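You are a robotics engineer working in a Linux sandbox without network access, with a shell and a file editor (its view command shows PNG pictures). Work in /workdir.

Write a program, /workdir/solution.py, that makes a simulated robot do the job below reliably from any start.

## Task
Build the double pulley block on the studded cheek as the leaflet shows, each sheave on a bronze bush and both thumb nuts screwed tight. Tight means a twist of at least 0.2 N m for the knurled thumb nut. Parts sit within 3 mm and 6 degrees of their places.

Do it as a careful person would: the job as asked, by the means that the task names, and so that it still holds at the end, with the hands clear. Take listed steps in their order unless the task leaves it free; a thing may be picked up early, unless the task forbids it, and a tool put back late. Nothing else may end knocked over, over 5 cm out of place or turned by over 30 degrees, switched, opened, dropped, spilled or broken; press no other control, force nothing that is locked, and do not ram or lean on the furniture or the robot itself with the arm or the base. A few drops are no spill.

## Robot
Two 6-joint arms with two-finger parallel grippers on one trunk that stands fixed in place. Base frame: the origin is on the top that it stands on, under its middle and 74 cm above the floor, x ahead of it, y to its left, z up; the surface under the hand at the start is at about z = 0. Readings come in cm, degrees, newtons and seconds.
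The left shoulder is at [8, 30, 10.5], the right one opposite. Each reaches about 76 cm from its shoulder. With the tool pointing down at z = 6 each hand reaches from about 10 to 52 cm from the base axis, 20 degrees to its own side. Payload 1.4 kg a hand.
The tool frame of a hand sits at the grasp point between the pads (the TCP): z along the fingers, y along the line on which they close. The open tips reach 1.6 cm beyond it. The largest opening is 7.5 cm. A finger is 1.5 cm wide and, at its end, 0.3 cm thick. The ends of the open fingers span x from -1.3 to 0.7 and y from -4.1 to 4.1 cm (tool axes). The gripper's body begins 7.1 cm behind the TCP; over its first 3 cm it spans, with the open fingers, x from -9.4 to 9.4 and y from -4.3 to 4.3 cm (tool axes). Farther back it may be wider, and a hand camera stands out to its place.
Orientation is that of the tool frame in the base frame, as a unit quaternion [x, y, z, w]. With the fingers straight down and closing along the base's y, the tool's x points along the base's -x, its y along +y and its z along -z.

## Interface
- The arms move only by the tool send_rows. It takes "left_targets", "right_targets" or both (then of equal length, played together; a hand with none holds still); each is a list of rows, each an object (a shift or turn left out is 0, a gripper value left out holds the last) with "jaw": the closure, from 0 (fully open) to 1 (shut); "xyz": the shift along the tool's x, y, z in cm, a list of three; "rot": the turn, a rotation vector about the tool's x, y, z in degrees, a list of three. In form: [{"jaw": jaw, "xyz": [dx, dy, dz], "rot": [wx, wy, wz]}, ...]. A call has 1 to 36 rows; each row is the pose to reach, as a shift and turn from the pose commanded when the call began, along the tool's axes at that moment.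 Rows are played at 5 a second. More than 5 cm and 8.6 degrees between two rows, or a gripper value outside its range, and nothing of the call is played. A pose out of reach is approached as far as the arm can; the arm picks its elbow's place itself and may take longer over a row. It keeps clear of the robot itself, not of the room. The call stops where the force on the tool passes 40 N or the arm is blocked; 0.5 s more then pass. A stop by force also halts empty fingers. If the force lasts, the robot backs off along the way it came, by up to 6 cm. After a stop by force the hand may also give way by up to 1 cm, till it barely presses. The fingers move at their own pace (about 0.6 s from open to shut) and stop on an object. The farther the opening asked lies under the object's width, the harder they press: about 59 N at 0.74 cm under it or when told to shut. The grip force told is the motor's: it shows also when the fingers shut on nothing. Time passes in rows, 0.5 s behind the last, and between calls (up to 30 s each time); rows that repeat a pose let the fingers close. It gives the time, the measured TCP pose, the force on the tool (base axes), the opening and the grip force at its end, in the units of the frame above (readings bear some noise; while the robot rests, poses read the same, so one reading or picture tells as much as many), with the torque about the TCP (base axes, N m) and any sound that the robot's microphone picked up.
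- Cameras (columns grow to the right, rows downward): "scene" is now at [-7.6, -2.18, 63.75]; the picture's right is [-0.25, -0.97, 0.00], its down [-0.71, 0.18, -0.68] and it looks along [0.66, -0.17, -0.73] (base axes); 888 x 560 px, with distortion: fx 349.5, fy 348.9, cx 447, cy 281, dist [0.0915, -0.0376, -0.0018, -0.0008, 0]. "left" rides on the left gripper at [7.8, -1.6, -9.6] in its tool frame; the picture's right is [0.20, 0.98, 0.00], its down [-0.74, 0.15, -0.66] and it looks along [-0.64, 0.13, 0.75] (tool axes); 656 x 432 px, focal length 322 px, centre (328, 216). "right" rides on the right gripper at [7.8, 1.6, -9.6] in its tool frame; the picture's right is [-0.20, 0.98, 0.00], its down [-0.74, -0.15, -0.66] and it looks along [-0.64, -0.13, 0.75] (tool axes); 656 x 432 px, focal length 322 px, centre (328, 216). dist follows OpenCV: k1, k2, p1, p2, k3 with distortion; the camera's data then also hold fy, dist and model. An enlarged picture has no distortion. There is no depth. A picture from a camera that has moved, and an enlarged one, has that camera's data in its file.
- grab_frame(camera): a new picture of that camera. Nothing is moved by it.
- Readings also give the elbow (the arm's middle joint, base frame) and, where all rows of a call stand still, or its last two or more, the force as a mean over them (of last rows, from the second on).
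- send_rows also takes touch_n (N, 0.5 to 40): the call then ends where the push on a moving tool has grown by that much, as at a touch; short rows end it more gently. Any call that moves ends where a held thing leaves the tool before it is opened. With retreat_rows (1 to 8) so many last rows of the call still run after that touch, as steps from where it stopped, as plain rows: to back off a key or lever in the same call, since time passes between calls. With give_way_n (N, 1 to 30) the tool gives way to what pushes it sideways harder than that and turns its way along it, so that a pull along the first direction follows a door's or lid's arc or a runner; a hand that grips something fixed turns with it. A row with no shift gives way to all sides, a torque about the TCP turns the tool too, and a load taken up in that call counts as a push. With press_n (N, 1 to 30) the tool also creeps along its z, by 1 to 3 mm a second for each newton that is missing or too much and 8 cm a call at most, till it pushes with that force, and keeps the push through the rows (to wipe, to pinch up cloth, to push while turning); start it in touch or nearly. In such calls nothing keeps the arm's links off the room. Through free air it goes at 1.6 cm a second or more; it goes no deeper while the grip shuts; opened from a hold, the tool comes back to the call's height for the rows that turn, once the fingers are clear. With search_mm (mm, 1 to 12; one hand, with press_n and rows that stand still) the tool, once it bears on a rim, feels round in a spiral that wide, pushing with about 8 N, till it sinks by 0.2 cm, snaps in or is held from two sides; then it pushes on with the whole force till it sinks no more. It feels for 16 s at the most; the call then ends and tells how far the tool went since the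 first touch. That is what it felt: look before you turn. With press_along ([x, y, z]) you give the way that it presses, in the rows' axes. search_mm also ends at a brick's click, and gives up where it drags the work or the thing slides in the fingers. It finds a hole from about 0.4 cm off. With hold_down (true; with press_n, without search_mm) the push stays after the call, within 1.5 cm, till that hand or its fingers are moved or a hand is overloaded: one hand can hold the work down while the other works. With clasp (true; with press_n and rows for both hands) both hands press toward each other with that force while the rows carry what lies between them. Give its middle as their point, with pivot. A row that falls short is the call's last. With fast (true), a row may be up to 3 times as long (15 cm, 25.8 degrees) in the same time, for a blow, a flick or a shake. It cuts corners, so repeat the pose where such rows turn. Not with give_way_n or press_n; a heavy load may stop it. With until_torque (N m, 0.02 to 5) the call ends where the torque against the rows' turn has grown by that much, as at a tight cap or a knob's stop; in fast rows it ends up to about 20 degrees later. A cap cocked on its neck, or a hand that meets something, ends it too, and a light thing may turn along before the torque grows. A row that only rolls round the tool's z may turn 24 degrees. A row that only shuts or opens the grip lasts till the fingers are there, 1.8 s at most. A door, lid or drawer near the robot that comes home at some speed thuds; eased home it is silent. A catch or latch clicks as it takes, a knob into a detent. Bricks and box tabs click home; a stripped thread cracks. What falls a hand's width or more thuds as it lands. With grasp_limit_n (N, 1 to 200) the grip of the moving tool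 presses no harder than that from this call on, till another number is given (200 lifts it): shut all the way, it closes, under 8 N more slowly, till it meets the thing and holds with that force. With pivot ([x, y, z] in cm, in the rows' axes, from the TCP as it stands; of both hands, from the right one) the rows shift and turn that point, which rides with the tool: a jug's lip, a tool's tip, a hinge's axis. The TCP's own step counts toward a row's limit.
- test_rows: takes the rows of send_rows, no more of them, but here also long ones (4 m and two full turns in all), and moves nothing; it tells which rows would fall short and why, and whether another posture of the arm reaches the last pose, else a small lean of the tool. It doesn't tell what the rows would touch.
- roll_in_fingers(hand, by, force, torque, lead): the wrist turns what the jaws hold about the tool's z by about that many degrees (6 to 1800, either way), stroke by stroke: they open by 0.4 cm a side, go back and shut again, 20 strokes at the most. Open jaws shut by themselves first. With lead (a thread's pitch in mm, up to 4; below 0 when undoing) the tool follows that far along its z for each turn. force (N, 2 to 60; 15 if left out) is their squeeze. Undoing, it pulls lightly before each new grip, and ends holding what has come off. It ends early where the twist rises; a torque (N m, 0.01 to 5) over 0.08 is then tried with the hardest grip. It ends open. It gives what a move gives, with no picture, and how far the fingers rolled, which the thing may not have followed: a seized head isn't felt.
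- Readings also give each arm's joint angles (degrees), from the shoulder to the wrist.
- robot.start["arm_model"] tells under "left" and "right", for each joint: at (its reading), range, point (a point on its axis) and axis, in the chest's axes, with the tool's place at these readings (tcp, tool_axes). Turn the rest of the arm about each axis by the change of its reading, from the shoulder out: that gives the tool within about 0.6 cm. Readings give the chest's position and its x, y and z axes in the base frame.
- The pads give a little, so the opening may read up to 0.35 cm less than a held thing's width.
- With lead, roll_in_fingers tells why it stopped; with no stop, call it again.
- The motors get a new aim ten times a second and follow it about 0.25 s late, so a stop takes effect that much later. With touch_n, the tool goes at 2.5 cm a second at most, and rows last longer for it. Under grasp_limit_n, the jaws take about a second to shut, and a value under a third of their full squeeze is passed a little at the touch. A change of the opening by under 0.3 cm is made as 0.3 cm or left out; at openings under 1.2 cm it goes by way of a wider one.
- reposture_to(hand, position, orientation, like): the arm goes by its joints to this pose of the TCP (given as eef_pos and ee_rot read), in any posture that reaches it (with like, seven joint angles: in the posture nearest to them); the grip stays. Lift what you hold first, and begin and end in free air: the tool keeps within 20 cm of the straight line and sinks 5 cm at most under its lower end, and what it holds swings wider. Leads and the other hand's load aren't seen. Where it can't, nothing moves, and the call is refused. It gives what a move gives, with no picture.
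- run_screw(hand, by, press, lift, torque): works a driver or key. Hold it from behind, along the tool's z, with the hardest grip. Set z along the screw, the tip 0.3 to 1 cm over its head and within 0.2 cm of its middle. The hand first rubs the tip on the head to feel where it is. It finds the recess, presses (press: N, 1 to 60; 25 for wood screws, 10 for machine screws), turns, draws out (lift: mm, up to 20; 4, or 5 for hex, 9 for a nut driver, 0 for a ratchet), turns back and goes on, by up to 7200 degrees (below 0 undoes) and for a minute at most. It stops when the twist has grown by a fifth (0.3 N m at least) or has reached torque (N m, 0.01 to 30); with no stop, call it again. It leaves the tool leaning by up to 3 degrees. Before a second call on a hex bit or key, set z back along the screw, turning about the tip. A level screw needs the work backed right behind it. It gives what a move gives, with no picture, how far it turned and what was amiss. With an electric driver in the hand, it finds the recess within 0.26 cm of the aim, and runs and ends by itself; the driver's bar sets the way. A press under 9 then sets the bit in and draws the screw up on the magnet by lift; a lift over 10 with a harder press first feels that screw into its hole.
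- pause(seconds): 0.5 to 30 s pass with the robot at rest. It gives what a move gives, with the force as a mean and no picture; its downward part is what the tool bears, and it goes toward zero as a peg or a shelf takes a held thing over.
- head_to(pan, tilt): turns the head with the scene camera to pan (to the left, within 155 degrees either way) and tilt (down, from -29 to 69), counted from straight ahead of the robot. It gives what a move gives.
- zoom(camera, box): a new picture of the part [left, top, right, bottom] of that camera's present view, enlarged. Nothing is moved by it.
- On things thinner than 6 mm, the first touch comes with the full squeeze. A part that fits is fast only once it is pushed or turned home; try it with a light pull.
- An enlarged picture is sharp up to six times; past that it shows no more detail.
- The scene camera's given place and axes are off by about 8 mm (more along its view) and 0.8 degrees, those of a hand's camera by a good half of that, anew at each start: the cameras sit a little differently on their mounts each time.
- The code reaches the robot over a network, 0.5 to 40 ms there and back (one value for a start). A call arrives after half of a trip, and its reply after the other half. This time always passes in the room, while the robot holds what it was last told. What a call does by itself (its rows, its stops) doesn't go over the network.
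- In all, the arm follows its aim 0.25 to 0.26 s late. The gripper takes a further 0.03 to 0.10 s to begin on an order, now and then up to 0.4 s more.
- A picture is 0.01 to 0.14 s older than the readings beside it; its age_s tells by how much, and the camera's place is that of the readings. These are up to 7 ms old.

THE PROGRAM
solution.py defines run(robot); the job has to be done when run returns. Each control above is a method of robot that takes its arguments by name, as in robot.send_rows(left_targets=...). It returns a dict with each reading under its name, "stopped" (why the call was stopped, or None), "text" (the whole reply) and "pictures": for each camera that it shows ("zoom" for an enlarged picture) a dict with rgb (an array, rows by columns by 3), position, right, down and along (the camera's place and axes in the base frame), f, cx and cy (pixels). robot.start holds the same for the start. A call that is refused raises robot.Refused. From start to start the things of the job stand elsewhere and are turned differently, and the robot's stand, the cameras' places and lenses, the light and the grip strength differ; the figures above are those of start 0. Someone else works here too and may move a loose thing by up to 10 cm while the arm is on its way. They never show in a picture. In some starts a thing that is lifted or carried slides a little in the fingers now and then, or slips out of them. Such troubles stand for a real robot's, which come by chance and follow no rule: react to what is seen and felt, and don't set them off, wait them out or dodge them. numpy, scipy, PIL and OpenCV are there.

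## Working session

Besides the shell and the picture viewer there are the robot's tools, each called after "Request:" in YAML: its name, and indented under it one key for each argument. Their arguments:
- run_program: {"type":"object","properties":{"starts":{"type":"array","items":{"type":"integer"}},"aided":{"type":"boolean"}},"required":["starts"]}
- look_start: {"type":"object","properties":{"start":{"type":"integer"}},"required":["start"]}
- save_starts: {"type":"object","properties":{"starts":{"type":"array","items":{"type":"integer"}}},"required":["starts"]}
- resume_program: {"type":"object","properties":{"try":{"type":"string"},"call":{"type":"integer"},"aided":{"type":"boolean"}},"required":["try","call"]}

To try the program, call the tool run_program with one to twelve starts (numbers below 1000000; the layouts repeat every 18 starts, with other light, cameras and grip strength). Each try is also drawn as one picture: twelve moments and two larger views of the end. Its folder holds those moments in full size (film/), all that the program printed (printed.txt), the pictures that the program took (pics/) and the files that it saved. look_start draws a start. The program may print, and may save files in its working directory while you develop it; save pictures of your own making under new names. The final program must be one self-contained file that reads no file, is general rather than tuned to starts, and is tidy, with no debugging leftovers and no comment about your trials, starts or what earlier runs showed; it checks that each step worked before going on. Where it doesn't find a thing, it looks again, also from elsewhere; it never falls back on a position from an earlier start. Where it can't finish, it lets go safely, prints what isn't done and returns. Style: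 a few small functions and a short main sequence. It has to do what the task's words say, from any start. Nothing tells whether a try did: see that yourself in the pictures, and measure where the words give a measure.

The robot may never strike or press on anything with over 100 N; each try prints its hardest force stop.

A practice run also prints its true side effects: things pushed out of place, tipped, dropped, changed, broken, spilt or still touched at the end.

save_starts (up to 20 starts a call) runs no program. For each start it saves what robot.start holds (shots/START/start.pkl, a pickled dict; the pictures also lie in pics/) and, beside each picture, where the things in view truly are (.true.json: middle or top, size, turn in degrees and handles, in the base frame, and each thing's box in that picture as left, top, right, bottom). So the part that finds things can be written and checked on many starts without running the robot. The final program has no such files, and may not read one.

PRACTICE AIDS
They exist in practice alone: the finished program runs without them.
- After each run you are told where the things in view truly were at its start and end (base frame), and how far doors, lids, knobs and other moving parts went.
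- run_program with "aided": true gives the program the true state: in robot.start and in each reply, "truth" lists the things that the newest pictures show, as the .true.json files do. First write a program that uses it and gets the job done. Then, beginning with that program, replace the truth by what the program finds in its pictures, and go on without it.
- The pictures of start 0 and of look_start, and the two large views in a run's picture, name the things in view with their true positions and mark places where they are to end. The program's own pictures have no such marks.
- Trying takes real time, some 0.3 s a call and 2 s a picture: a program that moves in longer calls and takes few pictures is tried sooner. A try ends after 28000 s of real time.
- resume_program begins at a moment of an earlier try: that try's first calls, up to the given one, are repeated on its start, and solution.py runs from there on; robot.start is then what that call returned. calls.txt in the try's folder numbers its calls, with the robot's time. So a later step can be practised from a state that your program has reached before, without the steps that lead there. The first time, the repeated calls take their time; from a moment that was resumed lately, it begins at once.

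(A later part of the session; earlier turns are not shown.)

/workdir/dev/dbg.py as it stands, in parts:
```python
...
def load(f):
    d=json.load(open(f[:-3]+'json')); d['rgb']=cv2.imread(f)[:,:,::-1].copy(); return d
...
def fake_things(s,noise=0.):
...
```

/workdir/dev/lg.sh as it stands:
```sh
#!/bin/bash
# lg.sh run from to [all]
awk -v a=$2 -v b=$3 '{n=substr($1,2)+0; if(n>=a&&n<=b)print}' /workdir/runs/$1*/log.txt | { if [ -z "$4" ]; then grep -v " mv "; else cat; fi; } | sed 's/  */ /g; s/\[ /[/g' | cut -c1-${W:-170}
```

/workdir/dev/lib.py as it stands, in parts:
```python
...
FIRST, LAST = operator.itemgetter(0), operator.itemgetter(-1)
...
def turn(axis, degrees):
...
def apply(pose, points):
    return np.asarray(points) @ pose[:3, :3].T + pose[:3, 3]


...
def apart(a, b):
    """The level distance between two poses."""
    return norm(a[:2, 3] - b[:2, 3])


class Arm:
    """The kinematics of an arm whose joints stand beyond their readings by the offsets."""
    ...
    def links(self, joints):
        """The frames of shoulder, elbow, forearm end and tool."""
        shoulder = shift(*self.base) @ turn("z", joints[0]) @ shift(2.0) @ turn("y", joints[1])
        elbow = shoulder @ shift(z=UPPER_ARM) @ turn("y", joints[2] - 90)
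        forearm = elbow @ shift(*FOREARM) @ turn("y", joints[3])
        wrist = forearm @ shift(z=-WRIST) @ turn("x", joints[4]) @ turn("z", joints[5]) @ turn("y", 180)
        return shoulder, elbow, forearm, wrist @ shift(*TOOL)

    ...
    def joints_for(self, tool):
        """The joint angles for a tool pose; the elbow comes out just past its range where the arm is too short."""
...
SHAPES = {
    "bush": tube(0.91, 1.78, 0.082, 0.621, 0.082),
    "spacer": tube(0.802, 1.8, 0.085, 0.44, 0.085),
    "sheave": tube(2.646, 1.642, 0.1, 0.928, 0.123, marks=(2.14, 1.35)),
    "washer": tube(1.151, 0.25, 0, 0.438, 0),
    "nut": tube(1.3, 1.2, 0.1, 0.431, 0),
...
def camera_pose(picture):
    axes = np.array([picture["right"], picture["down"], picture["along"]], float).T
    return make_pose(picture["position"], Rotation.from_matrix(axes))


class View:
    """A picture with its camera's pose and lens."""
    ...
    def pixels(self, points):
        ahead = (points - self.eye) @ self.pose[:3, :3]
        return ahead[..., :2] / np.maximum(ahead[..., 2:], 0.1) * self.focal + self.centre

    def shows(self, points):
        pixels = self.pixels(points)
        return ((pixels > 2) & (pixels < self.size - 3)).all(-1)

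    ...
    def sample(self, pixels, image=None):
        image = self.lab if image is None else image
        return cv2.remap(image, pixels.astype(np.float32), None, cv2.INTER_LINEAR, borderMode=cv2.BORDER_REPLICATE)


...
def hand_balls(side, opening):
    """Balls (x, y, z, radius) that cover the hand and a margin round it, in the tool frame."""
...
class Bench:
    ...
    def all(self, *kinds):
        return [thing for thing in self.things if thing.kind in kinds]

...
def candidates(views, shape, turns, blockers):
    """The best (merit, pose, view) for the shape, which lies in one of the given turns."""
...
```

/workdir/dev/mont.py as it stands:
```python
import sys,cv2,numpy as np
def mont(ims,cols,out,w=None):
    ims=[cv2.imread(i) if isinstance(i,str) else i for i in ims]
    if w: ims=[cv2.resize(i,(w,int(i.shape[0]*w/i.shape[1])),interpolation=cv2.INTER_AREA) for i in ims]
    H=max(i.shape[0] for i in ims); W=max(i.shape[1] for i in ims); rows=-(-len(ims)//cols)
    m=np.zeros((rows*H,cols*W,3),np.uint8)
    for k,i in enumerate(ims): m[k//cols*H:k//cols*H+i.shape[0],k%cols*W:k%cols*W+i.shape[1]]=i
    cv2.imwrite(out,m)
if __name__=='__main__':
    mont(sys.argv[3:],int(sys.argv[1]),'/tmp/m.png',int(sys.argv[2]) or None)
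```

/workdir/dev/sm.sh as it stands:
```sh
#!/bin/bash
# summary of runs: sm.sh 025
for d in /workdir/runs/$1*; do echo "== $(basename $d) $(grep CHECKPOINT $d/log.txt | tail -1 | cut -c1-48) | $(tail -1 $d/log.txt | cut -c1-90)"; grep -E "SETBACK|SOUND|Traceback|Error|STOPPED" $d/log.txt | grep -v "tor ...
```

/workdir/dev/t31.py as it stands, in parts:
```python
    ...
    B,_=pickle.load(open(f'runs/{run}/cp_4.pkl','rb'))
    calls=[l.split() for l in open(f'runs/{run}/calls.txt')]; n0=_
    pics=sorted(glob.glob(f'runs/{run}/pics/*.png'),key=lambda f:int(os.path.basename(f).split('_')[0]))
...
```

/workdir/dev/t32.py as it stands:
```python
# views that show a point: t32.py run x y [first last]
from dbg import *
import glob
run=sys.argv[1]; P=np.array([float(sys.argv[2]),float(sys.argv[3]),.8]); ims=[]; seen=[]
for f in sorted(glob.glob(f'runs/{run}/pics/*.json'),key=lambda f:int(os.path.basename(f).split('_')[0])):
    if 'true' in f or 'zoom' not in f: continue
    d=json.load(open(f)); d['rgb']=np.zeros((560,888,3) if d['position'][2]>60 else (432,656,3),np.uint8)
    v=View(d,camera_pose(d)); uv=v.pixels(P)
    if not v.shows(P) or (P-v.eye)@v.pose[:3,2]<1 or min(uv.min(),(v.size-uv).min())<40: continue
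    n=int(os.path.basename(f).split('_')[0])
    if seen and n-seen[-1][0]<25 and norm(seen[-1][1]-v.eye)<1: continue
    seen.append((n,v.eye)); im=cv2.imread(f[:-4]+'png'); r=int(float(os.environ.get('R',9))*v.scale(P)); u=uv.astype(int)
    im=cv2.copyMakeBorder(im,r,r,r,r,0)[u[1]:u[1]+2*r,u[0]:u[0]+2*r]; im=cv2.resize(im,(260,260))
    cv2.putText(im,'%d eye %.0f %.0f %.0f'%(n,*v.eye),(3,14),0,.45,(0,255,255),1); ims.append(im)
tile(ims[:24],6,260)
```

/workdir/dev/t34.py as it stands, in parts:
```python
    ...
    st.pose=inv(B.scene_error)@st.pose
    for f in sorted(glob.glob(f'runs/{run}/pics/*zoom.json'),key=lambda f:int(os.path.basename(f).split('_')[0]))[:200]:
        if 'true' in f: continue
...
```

```bash
cd /workdir; export PYTHONPATH=dev:$PYTHONPATH OMP_NUM_THREADS=1; grep SORT runs/031_start95/log.txt | head -3 | cut -c1-350; grep SORT runs/031_start98/log.txt | head -6 | cut -c1-350; echo; for d in runs/03[01]* runs/02[89]*; do echo -n "$(basename $d) $(grep -h SORT $d/log.txt | grep -o 'st([^)]*)[0-9]*' | head -1)  "; done; R=12 python3 dev/t32.py 031_start95 46.5 -10; cp /tmp/m.png /tmp/m1.png; R=12 python3 dev/t32.py 031_start95 56 -90; python3 -c "
import cv2,numpy as np
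a=cv2.imread('/tmp/m1.png')[:260]; b=cv2.imread('/tmp/m.png')[:260]; cv2.imwrite('/tmp/m.png',np.vstack([a,b]))"
```

```text
[41 11]  SORT le(52,3,0.0)0 ch(21,-3,0.0)105 ho(31,-34,1.8)92 ra(31,-34,0.0)0 to(39,-34,1.8)147 st(55,-89,0.0)70 sh(36,12,0.0)140 nu(45,-22,0.0)139 nu(37,-3,0.0)139 sh(45,4,0.0)139 sp(29,2,0.0)123 sp(27,-7,0.0)123 wa(47,-6,0.0)123 wa(47,-13,0.0)122 bu(29,16,0.0)118 bu(27,20,0.0)114 sp(35,34,0.0)112 sp(44,23,0.0)96
[122 140]  SORT le(53,2,0.0)0 ch(19,-2,-0.1)0 ra(32,-35,0.0)0 st(55,-90,0.0)0 ho(32,-35,1.8)64 to(40,-35,1.8)0 sh(37,12,0.0)136 bu(30,15,0.0)116 bu(28,20,0.0)115 sp(45,22,0.0)113 sp(36,34,0.0)112 nu(46,-22,0.0)0 nu(38,-4,0.0)0 sh(46,3,0.0)0 sp(30,1,0.0)0 sp(28,-8,0.0)0 wa(48,-7,0.0)0 wa(48,-13,0.0)0
[473 592]  SORT le(54,2,0.0)0 ch(19,-2,0.2)0 ra(33,-35,0.0)0 st(56,-90,0.0)0 nu(38,-5,0.0)139 nu(47,-23,0.0)137 wa(49,-14,0.0)122 wa(49,-8,0.0)125
[34 11]  SORT le(55,-1,0.0)0 ch(40,-24,0.0)127 ho(55,-34,1.8)130 ra(55,-34,0.0)0 to(62,-29,1.8)147 st(48,-6,0.0)76 sh(22,15,0.0)139 sh(14,1,0.0)129 wa(51,-8,2.2)129 nu(50,-44,0.0)129 bu(33,-16,0.0)127 bu(49,-17,0.0)126 nu(30,-10,0.0)125 sp(13,21,0.0)121 sp(39,-13,0.0)118 sp(36,-1,0.0)116 sp(37,-9,0.0)115
[34 11]  SORT le(55,-1,0.0)0 ch(40,-24,0.0)127 ho(55,-34,1.8)130 ra(55,-34,0.0)0 to(62,-29,1.8)147 st(48,-6,0.0)76 sh(22,15,0.0)139 sh(14,1,0.0)129 wa(51,-8,2.2)129 nu(50,-44,0.0)129 bu(33,-16,0.0)127 bu(49,-17,0.0)126 nu(30,-10,0.0)125 sp(13,21,0.0)121 sp(39,-13,0.0)118 sp(36,-1,0.0)116 sp(37,-9,0.0)115 wa(28,-89,1.2 T91)104
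[106 139]  SORT le(56,-1,0.0)0 ch(24,-0,0.0)0 ra(56,-34,0.0)0 st(49,-6,0.0)0 ho(56,-34,1.8)0 to(63,-29,1.8)0 sh(23,15,0.0)136 sh(15,1,0.0)129 nu(31,-10,0.0)126 bu(34,-16,0.0)124 sp(14,21,0.0)117 sp(40,-13,0.0)115 sp(38,-9,0.0)114 wa(52,-8,2.2)0 nu(51,-44,0.0)0 bu(50,-18,0.0)0 sp(37,-2,0.0)0 wa(29,-89,1.2 T91)0
[514 686]  SORT le(57,-1,0.0)0 ch(24,-0,0.2)0 ra(57,-34,0.0)0 st(51,-6,0.0)0 nu(52,-44,0.0)127 nu(32,-10,0.0)125 wa(31,-89,1.2 T91)0
[545 696]  SORT le(57,-1,0.0)0 ch(24,-0,0.2)0 ra(57,-34,0.0)0 st(51,-6,0.0)0 nu(52,-44,0.0)128 nu(32,-10,0.0)125 wa(31,-89,1.2 T91)0
[575 696]  SORT le(57,-1,0.0)0 ch(24,-0,0.2)0 ra(57,-34,0.0)0 st(51,-6,0.0)0 nu(52,-44,0.0)127 nu(32,-10,0.0)126 wa(31,-89,1.2 T91)0

030_start61 st(48,-3,0.0)87  030_start62 st(50,-5,0.0)77  030_start68 st(43,-35,0.0)82  030_start79 st(47,-2,0.0)95  030_start80 st(51,-5,0.0)91  030_start86 st(40,-36,0.0)86  031_start101 st(45,-10,0.0)71  031_start104 st(41,-36,0.0)78  031_start94 st(42,-4,0.0)73  031_start95 st(55,-89,0.0)70  031_start96 st(47,-9,0.0)69  031_start98 st(48,-6,0.0)76  028_start36 st(46,-10,0.0)72  028_start38 st(50,-6,0.0)88  028_start44 st(52,-7,0.0)89  028_start50 st(40,-35,0.0)74  028_start51 st(47,-10,0.0)70  028_start52 st(46,-11,0.0)76  029_start38 st(50,-6,0.0)84  029_start39 st(46,0,0.0)84  029_start44 st(52,-7,0.0)90  029_start46 st(44,2,0.0)82  029_start50 st(40,-35,0.0)74  029_start52 st(46,-11,0.0)74  
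```

View /tmp/m.png

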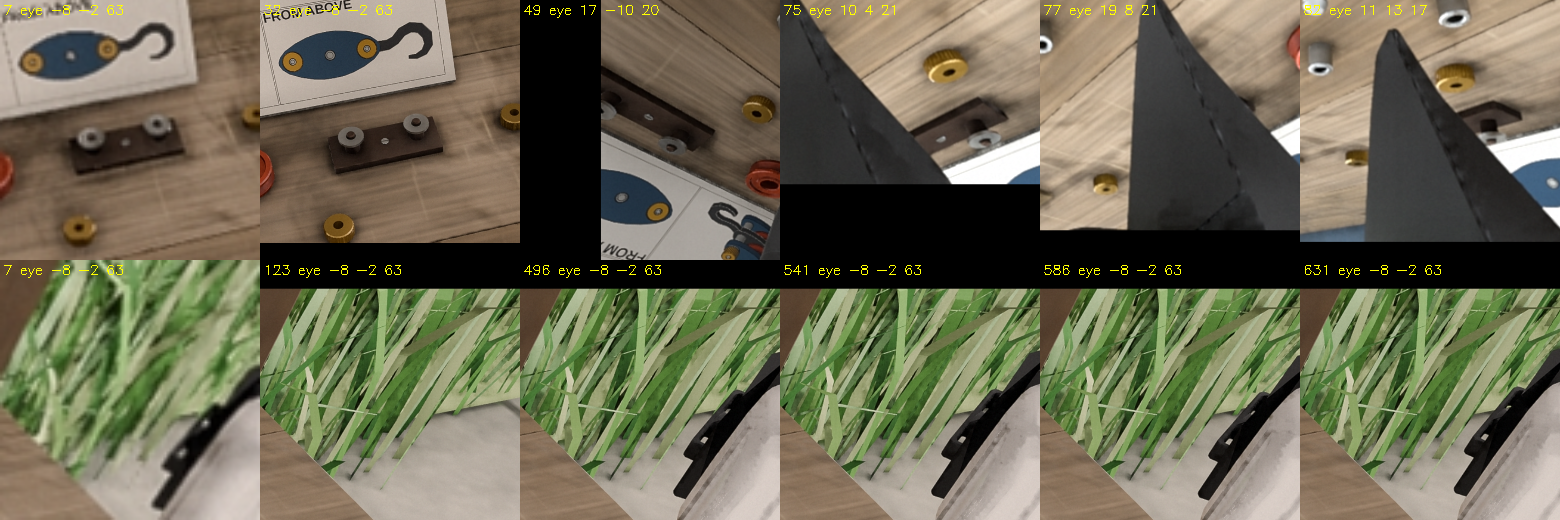

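```bash
cd /workdir; export PYTHONPATH=dev:$PYTHONPATH OMP_NUM_THREADS=1; cat > dev/sv.py <<'EOF'
from dbg import *
import glob
def first_views(run):
    out=[]; 
    for f in sorted(glob.glob(f'/workdir/runs/{run}/pics/*zoom.png'),key=lambda f:int(os.path.basename(f).split('_')[0])):
        d=json.load(open(f[:-3]+'json'))
        if d['position'][2]<60: break
        if d['f']<450: continue
        p=load(f); v=View(p,camera_pose(p)); best=None
        for x in range(-10,71,20):
            for y in range(-80,81,20):
                m=np.array([x,y,0.]); e=norm(v.pixels(m)-v.size/2)
                if v.shows(m) and (best is None or e<best[0]): best=(e,m)
        if best is None: continue
        if any((best[1]==o[0]).all() for o in out) and len(out)>25: break
        out.append((best[1],10,v))
    return out
EOF
cat > dev/t35.py <<'EOF'
from sv import *
box=[SHAPES['stand'][0]]
def dark(view,pose):
    grid=np.array([[x,y,.8] for x in np.linspace(-4.5,4.5,10) for y in (-1.5,0,1.5)])
    ring=np.array([[x,y,0] for x in np.linspace(-5,5,9) for y in (-3.5,3.5)]+[[x,y,0] for x in (-6.5,6.5) for y in (-2,0,2)])
    i,o=(view.sample(view.pixels(apply(pose,p))[None])[0] for p in (grid,ring))
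    return np.median(i,0),np.median(o,0)
for run in sys.argv[1:]:
    s=int(run.split('start')[1]); S=[t for t in fake_things(s) if t.kind=='stand'][0]; L=[t for t in fake_things(s) if t.kind=='leaflet'][0]
    V=first_views(run); turns=[turn('z',y) for y in range(-90,90,9)]; out=[]
    for shape in (box,):
        C=list(candidates(V,shape,turns,L.solids))
        t=max([c for c in C if apart(c[1],S.pose)<4],key=FIRST,default=None); F=sorted([c for c in C if apart(c[1],S.pose)>=4],key=FIRST,reverse=True)[:2]
        out.append(('T %.2f %s %s'%(t[0],dark(t[2],t[1])[0].round(),dark(t[2],t[1])[1].round()) if t else 'T none')+''.join(' F %.2f(%.0f,%.0f)%s'%(f[0],*f[1][:2,3],dark(f[2],f[1])[0].round()) for f in F))
    print(run[4:],len(V),*out,flush=True)
EOF
(python3 dev/t35.py $(cd runs; ls -d 031* 029*) > /tmp/a.txt &  python3 dev/t35.py $(cd runs; ls -d 028* 025* 030_start6*) > /tmp/b.txt; wait); cat /tmp/a.txt /tmp/b.txt | sed 's/  */ /g; s/\. / /g; s/\.\]/]/g'
```

```text
start38 27 T 1.28 [26 4 9] [56 2 16] F 0.95(8,-8)[49 4 22] F 0.92(20,57)[61 -1 -4]
start39 37 T 1.37 [31 7 14] [61 4 20] F 0.96(-10,42)[76 -0 5] F 0.91(32,-20)[39 2 21]
start44 32 T 1.34 [26 9 13] [57 9 23] F 0.90(9,-8)[47 11 27] F 0.88(9,-8)[48 11 28]
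start46 31 T 1.35 [19 6 9] [47 5 19] F 0.97(-3,-50)[69 -1 4] F 0.95(-3,-50)[69 -1 4]
start50 29 T 1.22 [13 5 8] [39 7 18] F 0.92(19,-77)[43 8 21] F 0.91(18,-76)[43 7 21]
start52 31 T 1.22 [19 5 7] [44 3 15] F 1.01(17,-54)[51 -1 -7] F 0.93(17,-54)[51 -1 -6]
start101 31 T 1.23 [21 5 5] [53 3 12] F 0.91(72,18)[29 2 9] F 0.86(33,-30)[34 1 16]
start104 26 T 1.18 [10 6 7] [33 8 17] F 0.89(-16,-68)[62 3 4] F 0.87(15,-45)[31 8 19]
start94 27 T 1.18 [15 4 5] [39 3 13] F 0.92(53,18)[26 3 12] F 0.84(49,17)[37 3 13]
start95 36 T 1.16 [15 7 11] [40 8 22] F 0.99(59,-21)[39 8 23] F 0.95(-11,-27)[64 3 9]
start96 26 T 1.20 [15 6 10] [43 6 21] F 0.86(40,-90)[84 -1 1] F 0.85(-9,-28)[64 -1 5]
start98 29 T 1.12 [21 4 7] [50 3 16] F 0.88(45,-81)[81 -2 -3] F 0.87(33,-66)[26 -1 -4]
start0 25 T 1.19 [18 6 9] [45 6 19] F 1.01(-11,-28)[73 0 3] F 0.93(-11,-54)[82 0 3]
start1 20 T 1.35 [33 5 10] [64 1 17] F 0.81(56,-38)[66 -3 -2] F 0.80(57,-39)[66 -3 -4]
start14 21 T 1.13 [19 8 13] [50 9 24] F 0.87(-13,-66)[78 3 7] F 0.81(7,-28)[18 2 3]
start17 23 T 1.25 [19 5 8] [46 5 17] F 0.88(9,-7)[43 5 20] F 0.79(14,-43)[39 0 -1]
start7 22 T 1.34 [38 10 12] [70 7 19] F 0.89(8,-8)[63 9 25] F 0.82(60,-24)[66 5 18]
start9 20 T 1.26 [29 8 13] [55 6 21] F 0.86(14,-64)[79 -1 1] F 0.82(57,-50)[57 2 12]
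start36 25 T 1.18 [15 6 8] [38 6 19] F 0.97(-10,-28)[58 2 4] F 0.91(-10,-55)[65 2 3]
start38 24 T 1.33 [25 5 8] [55 2 16] F 0.99(8,-8)[48 4 22] F 0.92(8,-8)[49 4 22]
start44 26 T 1.30 [26 9 13] [57 9 23] F 0.88(8,-8)[48 11 28] F 0.84(41,-35)[60 9 26]
start50 20 T 1.20 [13 5 8] [38 7 18] F 0.92(-16,-67)[71 2 3] F 0.91(19,-53)[43 1 -1]
start51 22 T 1.07 [16 5 8] [44 3 16] F 1.02(15,50)[36 3 18] F 0.91(58,-37)[41 3 18]
start52 26 T 1.21 [19 5 7] [44 3 15] F 1.00(17,-55)[52 -1 -7] F 0.94(-11,-44)[73 -2 -3]
start61 33 T 1.28 [20 4 7] [47 4 17] F 0.86(36,-67)[28 -1 -3] F 0.82(36,-67)[29 -1 -3]
start62 27 T 1.16 [24 6 9] [52 5 17] F 0.71(60,-25)[55 1 -3] F 0.69(34,-65)[28 1 -2]
start68 26 T 1.20 [16 5 6] [45 5 14] F 0.90(22,-58)[34 0 -6] F 0.90(-13,-68)[77 -0 -1]
```

```bash
cd /workdir; N=40 W=200 dev/sm.sh 031_start104; N=20 W=200 dev/sm.sh 031_start96;  N=20 W=200 dev/sm.sh 031_start94
```

```text
== 031_start104 [1357 1739] CHECKPOINT 19 real 3206 cpu 707 [-0. | [1446 1946] PRINT The block is built and both nuts are tight.
[510 635] STOPPED send_rows stopped in row 1 (right hand): the force on the tool passed its limit at 44 N (the readings are from after the stop) (hand on the robot's body); the c
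[515 639] STOPPED send_rows stopped in row 1 (right hand): the force on the tool passed its limit at 46 N (the readings are from after the stop) (hand on the robot's body); the c
[519 642] STOPPED send_rows stopped in row 1 (right hand): the force on the tool passed its limit at 45 N (the readings are from after the stop) (hand on the robot's body); the c
[521 644] STOPPED send_rows stopped in row 6 (right hand): the force on the tool passed its limit at 49 N (the readings are from after the stop) (hand on the robot's body); the c
[522 646] STOPPED send_rows stopped in row 3 (right hand): the force on the tool passed its limit at 54 N (the readings are from after the stop) (hand on the robot's body); the c
[523 647] STOPPED send_rows stopped in row 3 (right hand): the force on the tool passed its limit at 52 N (the readings are from after the stop) (hand on the robot's body); the c
[524 648] STOPPED send_rows stopped in row 3 (right hand): the force on the tool passed its limit at 52 N (the readings are from after the stop) (hand on the robot's body); the c
[525 649] STOPPED send_rows stopped in row 3 (right hand): the force on the tool passed its limit at 50 N (the readings are from after the stop) (hand on the robot's body); the c
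[526 650] STOPPED send_rows stopped in row 3 (right hand): the force on the tool passed its limit at 49 N (the readings are from after the stop) (hand on the robot's body); the c
[528 654] the sheave is not in the fingers < add_part pick move
[878 1055] the washer is not where it was < add_part pick sight
[997 1204] the cheek is not where it was < add_part put_on thread_on sight
[1036 1256] the cheek is not where it was < add_part put_on thread_on sight
== 031_start96 [945 1337] CHECKPOINT 19 real 2506 cpu 530 [ 0.1 | [1037 1553] PRINT The block is built and both nuts are tight.
[271 376] STOPPED send_rows stopped in row 1 (right hand): the held thing left the tool; the commanded pose is now the measured one
[271 376] the hook plate is not in the fingers < add_part pick settle move
[343 461] the bush is not where it was < add_part pick sight
[647 853] the cheek is not where it was < add_part put_on thread_on sight
[690 913] the cheek is not where it was < add_part put_on sight
[778 1035] the cheek is not where it was < tighten sight
== 031_start94 [818 1137] CHECKPOINT 19 real 2100 cpu 346 [ 0.  | [913 1350] PRINT The block is built and both nuts are tight.
[326 459] STOPPED send_rows stopped in row 2 (left hand): the held thing left the tool; the commanded pose is now the measured one
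[326 459] the sheave is not in the fingers < add_part pick settle move
```

```bash
cd /workdir; W=200 dev/lg.sh 031_start104 500 531 all | grep -v STOPPED; grep STOPPED runs/031_start104/log.txt | head -1 | cut -c1-400; W=200 dev/lg.sh 031_start104 560 585; grep -h "grasp sheave" runs/029_start50/log.txt
```

```text
[501 625] SHORT right hand out of reach, approached as far as the arm can: row 1 (row 1: the arm would meet the robot's body; short by 0.4 cm and 0.0 degrees)
[501 625] mv r 37 [12.33 -39.63 7.04] miss [0.12 -0.07 1.36 -0.4 -0.3 -0.15] F [1.8, -3.7, 10.7] Mz 0.11 op 6.62 drive
[502 626] SHORT right hand out of reach, approached as far as the arm can: row 1 (row 1: the arm would meet the robot's body; short by 1.4 cm and 1.0 degrees)
[502 626] mv r 1 [12.32 -39.62 7.04] miss [0.11 -0.06 1.36 -0.4 -0.3 -0.15] F [1.7, -4.0, 11.1] Mz 0.07 op 6.62 settle
[503 626] SHORT right hand out of reach, approached as far as the arm can: row 1 (row 1: the arm would meet the robot's body; short by 1.3 cm and 1.0 degrees)
[503 626] mv r 1 [12.32 -39.62 7.04] miss [0.11 -0.06 1.36 -0.4 -0.3 -0.15] F [0.5, -3.0, 10.5] Mz 0.14 op 6.62 settle
[504 627] SHORT right hand out of reach, approached as far as the arm can: row 1 (row 1: the arm would meet the robot's body; short by 1.3 cm and 1.0 degrees)
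[504 627] mv r 1 [12.33 -39.62 7.04] miss [0.12 -0.06 1.36 -0.4 -0.3 -0.15] F [0.9, -4.3, 11.4] Mz 0.16 op 6.62 settle
[505 628] SHORT right hand out of reach, approached as far as the arm can: row 1 (row 1: the arm would meet the robot's body; short by 1.3 cm and 1.0 degrees)
[505 628] mv r 1 [12.35 -39.62 7.03] miss [0.14 -0.05 1.36 -0.33 -0.39 -0.15] F [0.6, -4.4, 11.2] Mz 0.11 op 6.62 settle
[506 629] SHORT right hand out of reach, approached as far as the arm can: row 1 (row 1: the arm would meet the robot's body; short by 1.4 cm and 1.0 degrees)
[506 629] mv r 1 [12.35 -39.62 7.03] miss [0.14 -0.05 1.36 -0.33 -0.39 -0.15] F [1.9, -3.7, 10.3] Mz 0.17 op 6.62 settle
[507 629] see r sheave q0.69 [1.17 -0.84 -0.09 -1.02 1.09 0.21] z-0.09 tilt1.5 true[0.29 -0.03] 
[507 629] grasp sheave right [13.51 -39.67 -0.09] tilt1 lean0
[508 634] mv r 7 [12.87 -38.86 6.77] miss [-0.75 0.6 1.07 1.5 2.09 0.43] F [0.8, -5.1, 24.7] Mz 0.11 op 6.62 drive
[509 634] mv r 1 [12.8 -38.79 6.51] miss [-0.82 0.67 0.81 1.75 2.48 0.43] F [-1.3, -5.4, 34.1] Mz 0.17 op 6.66 settle
[510 635] mv r 1 [12.43 -38.4 6.95] miss [-1.19 1.06 1.25 2.1 3.12 0.43] F [1.4, 0.6, 4.2] Mz 0.01 op 6.62 settle
[511 636] mv r 1 [12.49 -38.51 6.81] miss [-1.13 0.95 1.11 2.01 2.88 0.27] F [0.8, -0.5, 18.0] Mz 0.03 op 6.66 settle
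[512 637] mv r 1 [12.52 -38.57 6.68] miss [-1.1 0.89 0.98 1.93 2.97 0.43] F [-0.3, -2.4, 29.8] Mz -0.01 op 6.66 settle
[513 637] mv r 1 [12.46 -38.5 6.44] miss [-1.16 0.97 0.74 2.43 3.28 0.43] F [-4.5, 0.0, 37.6] Mz 0.08 op 6.7 settle
[514 637] see r sheave q0.73 [0. -0.2 -0.27 0.23 0.11 0.19] z-0.36 tilt1.4 true[0.29 0.16] 
[515 639] mv r 1 [11.83 -37.91 7.06] miss [-1.81 1.77 1.36 3.45 5.17 0.51] F [0.0, 0.6, 2.3] Mz -0.03 op 6.62 settle
[516 640] mv r 1 [12.14 -38.42 6.78] miss [-1.5 1.26 1.08 2.37 4.01 0.34] F [-0.8, 0.9, 18.6] Mz 0.04 op 6.66 settle
[517 641] mv r 1 [12.14 -38.55 6.62] miss [-1.5 1.13 0.92 2.62 4.1 0.35] F [-2.4, 0.4, 27.1] Mz -0.04 op 6.7 settle
[518 641] mv r 1 [12.17 -38.54 6.46] miss [-1.47 1.14 0.76 2.7 4.33 0.35] F [-7.9, 0.1, 35.3] Mz 0.09 op 6.7 settle
[519 642] mv r 1 [11.46 -37.94 6.99] miss [-2.18 1.74 1.29 3.91 6.24 0.74] F [0.2, -0.3, 2.8] Mz 0.04 op 6.62 settle
[520 642] see r sheave q0.77 [0.03 0.11 0.34 0.01 -0.3 0.32] z-0.02 tilt1.2 true[0.25 0.05] 
[521 644] mv r 1 [11.47 -38.04 6.82] miss [-2.1 1.58 4.67 3.47 6.51 0.91] F [1.6, -0.1, 6.0] Mz -0.01 op 6.62 pick
[522 646] mv r 1 [11.26 -37.88 6.77] miss [-2.32 1.74 4.93 4.14 6.99 0.83] F [1.5, 0.3, 5.3] Mz 0.01 op 6.62 settle
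[523 647] mv r 1 [10.98 -37.62 6.72] miss [-2.6 2.01 4.87 4.9 7.85 0.75] F [1.8, 0.4, 3.9] Mz 0.04 op 6.62 settle
[524 648] mv r 1 [10.52 -37.11 6.7 ] miss [-3.05 2.51 4.85 6.33 9.19 0.91] F [0.8, 1.3, 3.3] Mz -0.04 op 6.62 settle
[525 649] mv r 1 [10.09 -36.59 6.68] miss [-3.49 3.04 4.83 7.6 10.52 1.24] F [-0.2, 0.1, 3.6] Mz -0.02 op 6.62 settle
[526 650] mv r 1 [9.53 -36.19 6.63] miss [-4.04 3.43 4.78 8.81 11.98 1.55] F [0.6, 0.4, 3.9] Mz -0.02 op 6.62 settle
[527 652] mv r 2 [10.03 -36.26 7.12] miss [0.49 -0.07 0.49 0.39 -1.27 -0.69] F [2.7, -2.2, 12.6] Mz 0.0 op 0.0 pick
[528 654] mv r 1 [12.64 -39.33 3.31] miss [-0.94 0.3 0.06 0.34 2.51 1. ] F [-2.0, -1.6, 13.5] Mz -0.01 op 0.0 pick
[528 654] SETBACK the sheave is not in the fingers < attempt add_part pick move
[529 655] mv r 2 [12.65 -39.34 3.33] miss [0.02 -0.01 0.02 -0.07 -0.23 0.33] F [-2.3, -1.6, 12.0] Mz -0.02 op 1.15 clear_hands
[530 657] mv r 1 [13.24 -39.93 9.35] miss [0.58 -0.59 -1.35 -1.62 -2.15 -1.02] F [-0.1, -1.0, -3.7] Mz 0.0 op 1.19 lift
[531 660] mv r 11 [12.65 -41.94 14.34] miss [-0.03 -0.02 0.24 -0.1 0.03 -0.16] F [-0.4, -0.8, 1.3] Mz -0.03 op 1.19 drive
[510 635] STOPPED send_rows stopped in row 1 (right hand): the force on the tool passed its limit at 44 N (the readings are from after the stop) (hand on the robot's body); the c
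[432 503]  grasp sheave right [ 53.38 -11.71   0.  ] tilt0 lean10
[434 511]  grasp sheave right [ 54.73 -12.07  -0.08] tilt1 lean10
[600 692]  grasp sheave right [ 15.31 -39.72   0.  ] tilt0 lean0
[602 702]  grasp sheave right [ 13.68 -39.79  -0.12] tilt2 lean0
```

```bash
cd /workdir; export PYTHONPATH=dev:$PYTHONPATH OMP_NUM_THREADS=1; cat > dev/t36.py <<'EOF'
from dbg import *
import glob
def pic_of(run,call):
    calls=[l.split() for l in open(f'runs/{run}/calls.txt') if l[0].isdigit()]
    pics=sorted([f for f in glob.glob(f'runs/{run}/pics/*zoom.json') if 'true' not in f],key=lambda f:int(os.path.basename(f).split('_')[0]))
    z=[int(c[0]) for c in calls if c[-1]=='zoom']; return pics[z.index(call)]
for run,cp,calls in (('031_start104','10',(507,514,520)),('029_start50','10',(602,))):
    B,_=pickle.load(open(f'runs/{run}/cp_{cp}.pkl','rb')); h=B.hands['right']
    B0=Arm('right')
    for c in calls:
        f=pic_of(run,c); d=json.load(open(f)); T=camera_pose(d)@inv(h.mount)
        J=B0.joints_for(T)+h.offsets; sh,el,fo,tool=B0.links(J); b=hand_balls('right',6.6)
        P=apply(inv(sh)@tool,b[:,:3]); dist=norm(np.minimum(P,[np.inf,np.inf,0]),axis=1)-b[:,3]
        W=apply(tool,b[:,:3]); foot=np.where(W[:,2]<14,norm(W[:,:2]-[6,-30],axis=1)-b[:,3],99)
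        print(run,c,'J',J.round(),'tool',tool[:3,3],'upper',dist.min().round(1),b[dist.argmin()],'in sh',P[dist.argmin()],'foot',foot.min().round(1),b[foot.argmin()],W[foot.argmin(),2].round(1))
EOF
python3 dev/t36.py; ls runs/031_start104/film; grep -E "^(50[0-9]|51[0-9]) " runs/031_start104/calls.txt | head -3;  grep -c "robot's body" runs/0[23]*/log.txt | grep -v ":0"
```

```text
031_start104 507 J [-71. -15. 132. -18.   5. -28.] tool [ 13.27 -40.45   7.4 ] upper 7.3 [ 0.57 -5.9  -4.    0.42] in sh [ 7.48 -1.76 -1.11] foot 9.2 [ 0.57 -5.9  -4.    0.42] 11.4
031_start104 514 J [-57. -22. 136. -20.  -3. -32.] tool [ 13.42 -39.16   6.74] upper 6.7 [ 0.57 -5.9  -4.    0.42] in sh [ 6.21 -3.13 -1.71] foot 8.5 [ 0.57 -6.21 -5.6   0.51] 12.9
031_start104 520 J [-58. -21. 135. -17.  -5. -32.] tool [ 12.45 -38.64   7.17] upper 6.3 [ 0.57 -5.09 -3.1   0.36] in sh [ 5.76 -2.93 -1.77] foot 8.0 [ 0.57 -6.21 -5.6   0.51] 13.6
029_start50 602 J [-54. -20. 135. -26.   0. -26.] tool [ 15.8  -40.     6.11] upper 8.0 [ 7.8  1.6 -9.6  1.7] in sh [6.98 6.79 3.06] foot 10.6 [ 0.57 -6.21 -5.6   0.51] 11.7
00_0s.png
01_103s.png
02_150s.png
03_261s.png
04_366s.png
05_546s.png
06_728s.png
07_1041s.png
08_1179s.png
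09_1417s.png
10_1657s.png
11_1946s.png
500 624.3 s send_rows
501 625.1 s send_rows
502 625.8 s send_rows
runs/026_start17/log.txt:6
runs/027_start17/log.txt:2
runs/028_start38/log.txt:1
runs/029_start38/log.txt:1
runs/029_start50/log.txt:5
runs/030_start62/log.txt:12
runs/031_start101/log.txt:5
runs/031_start104/log.txt:15
```

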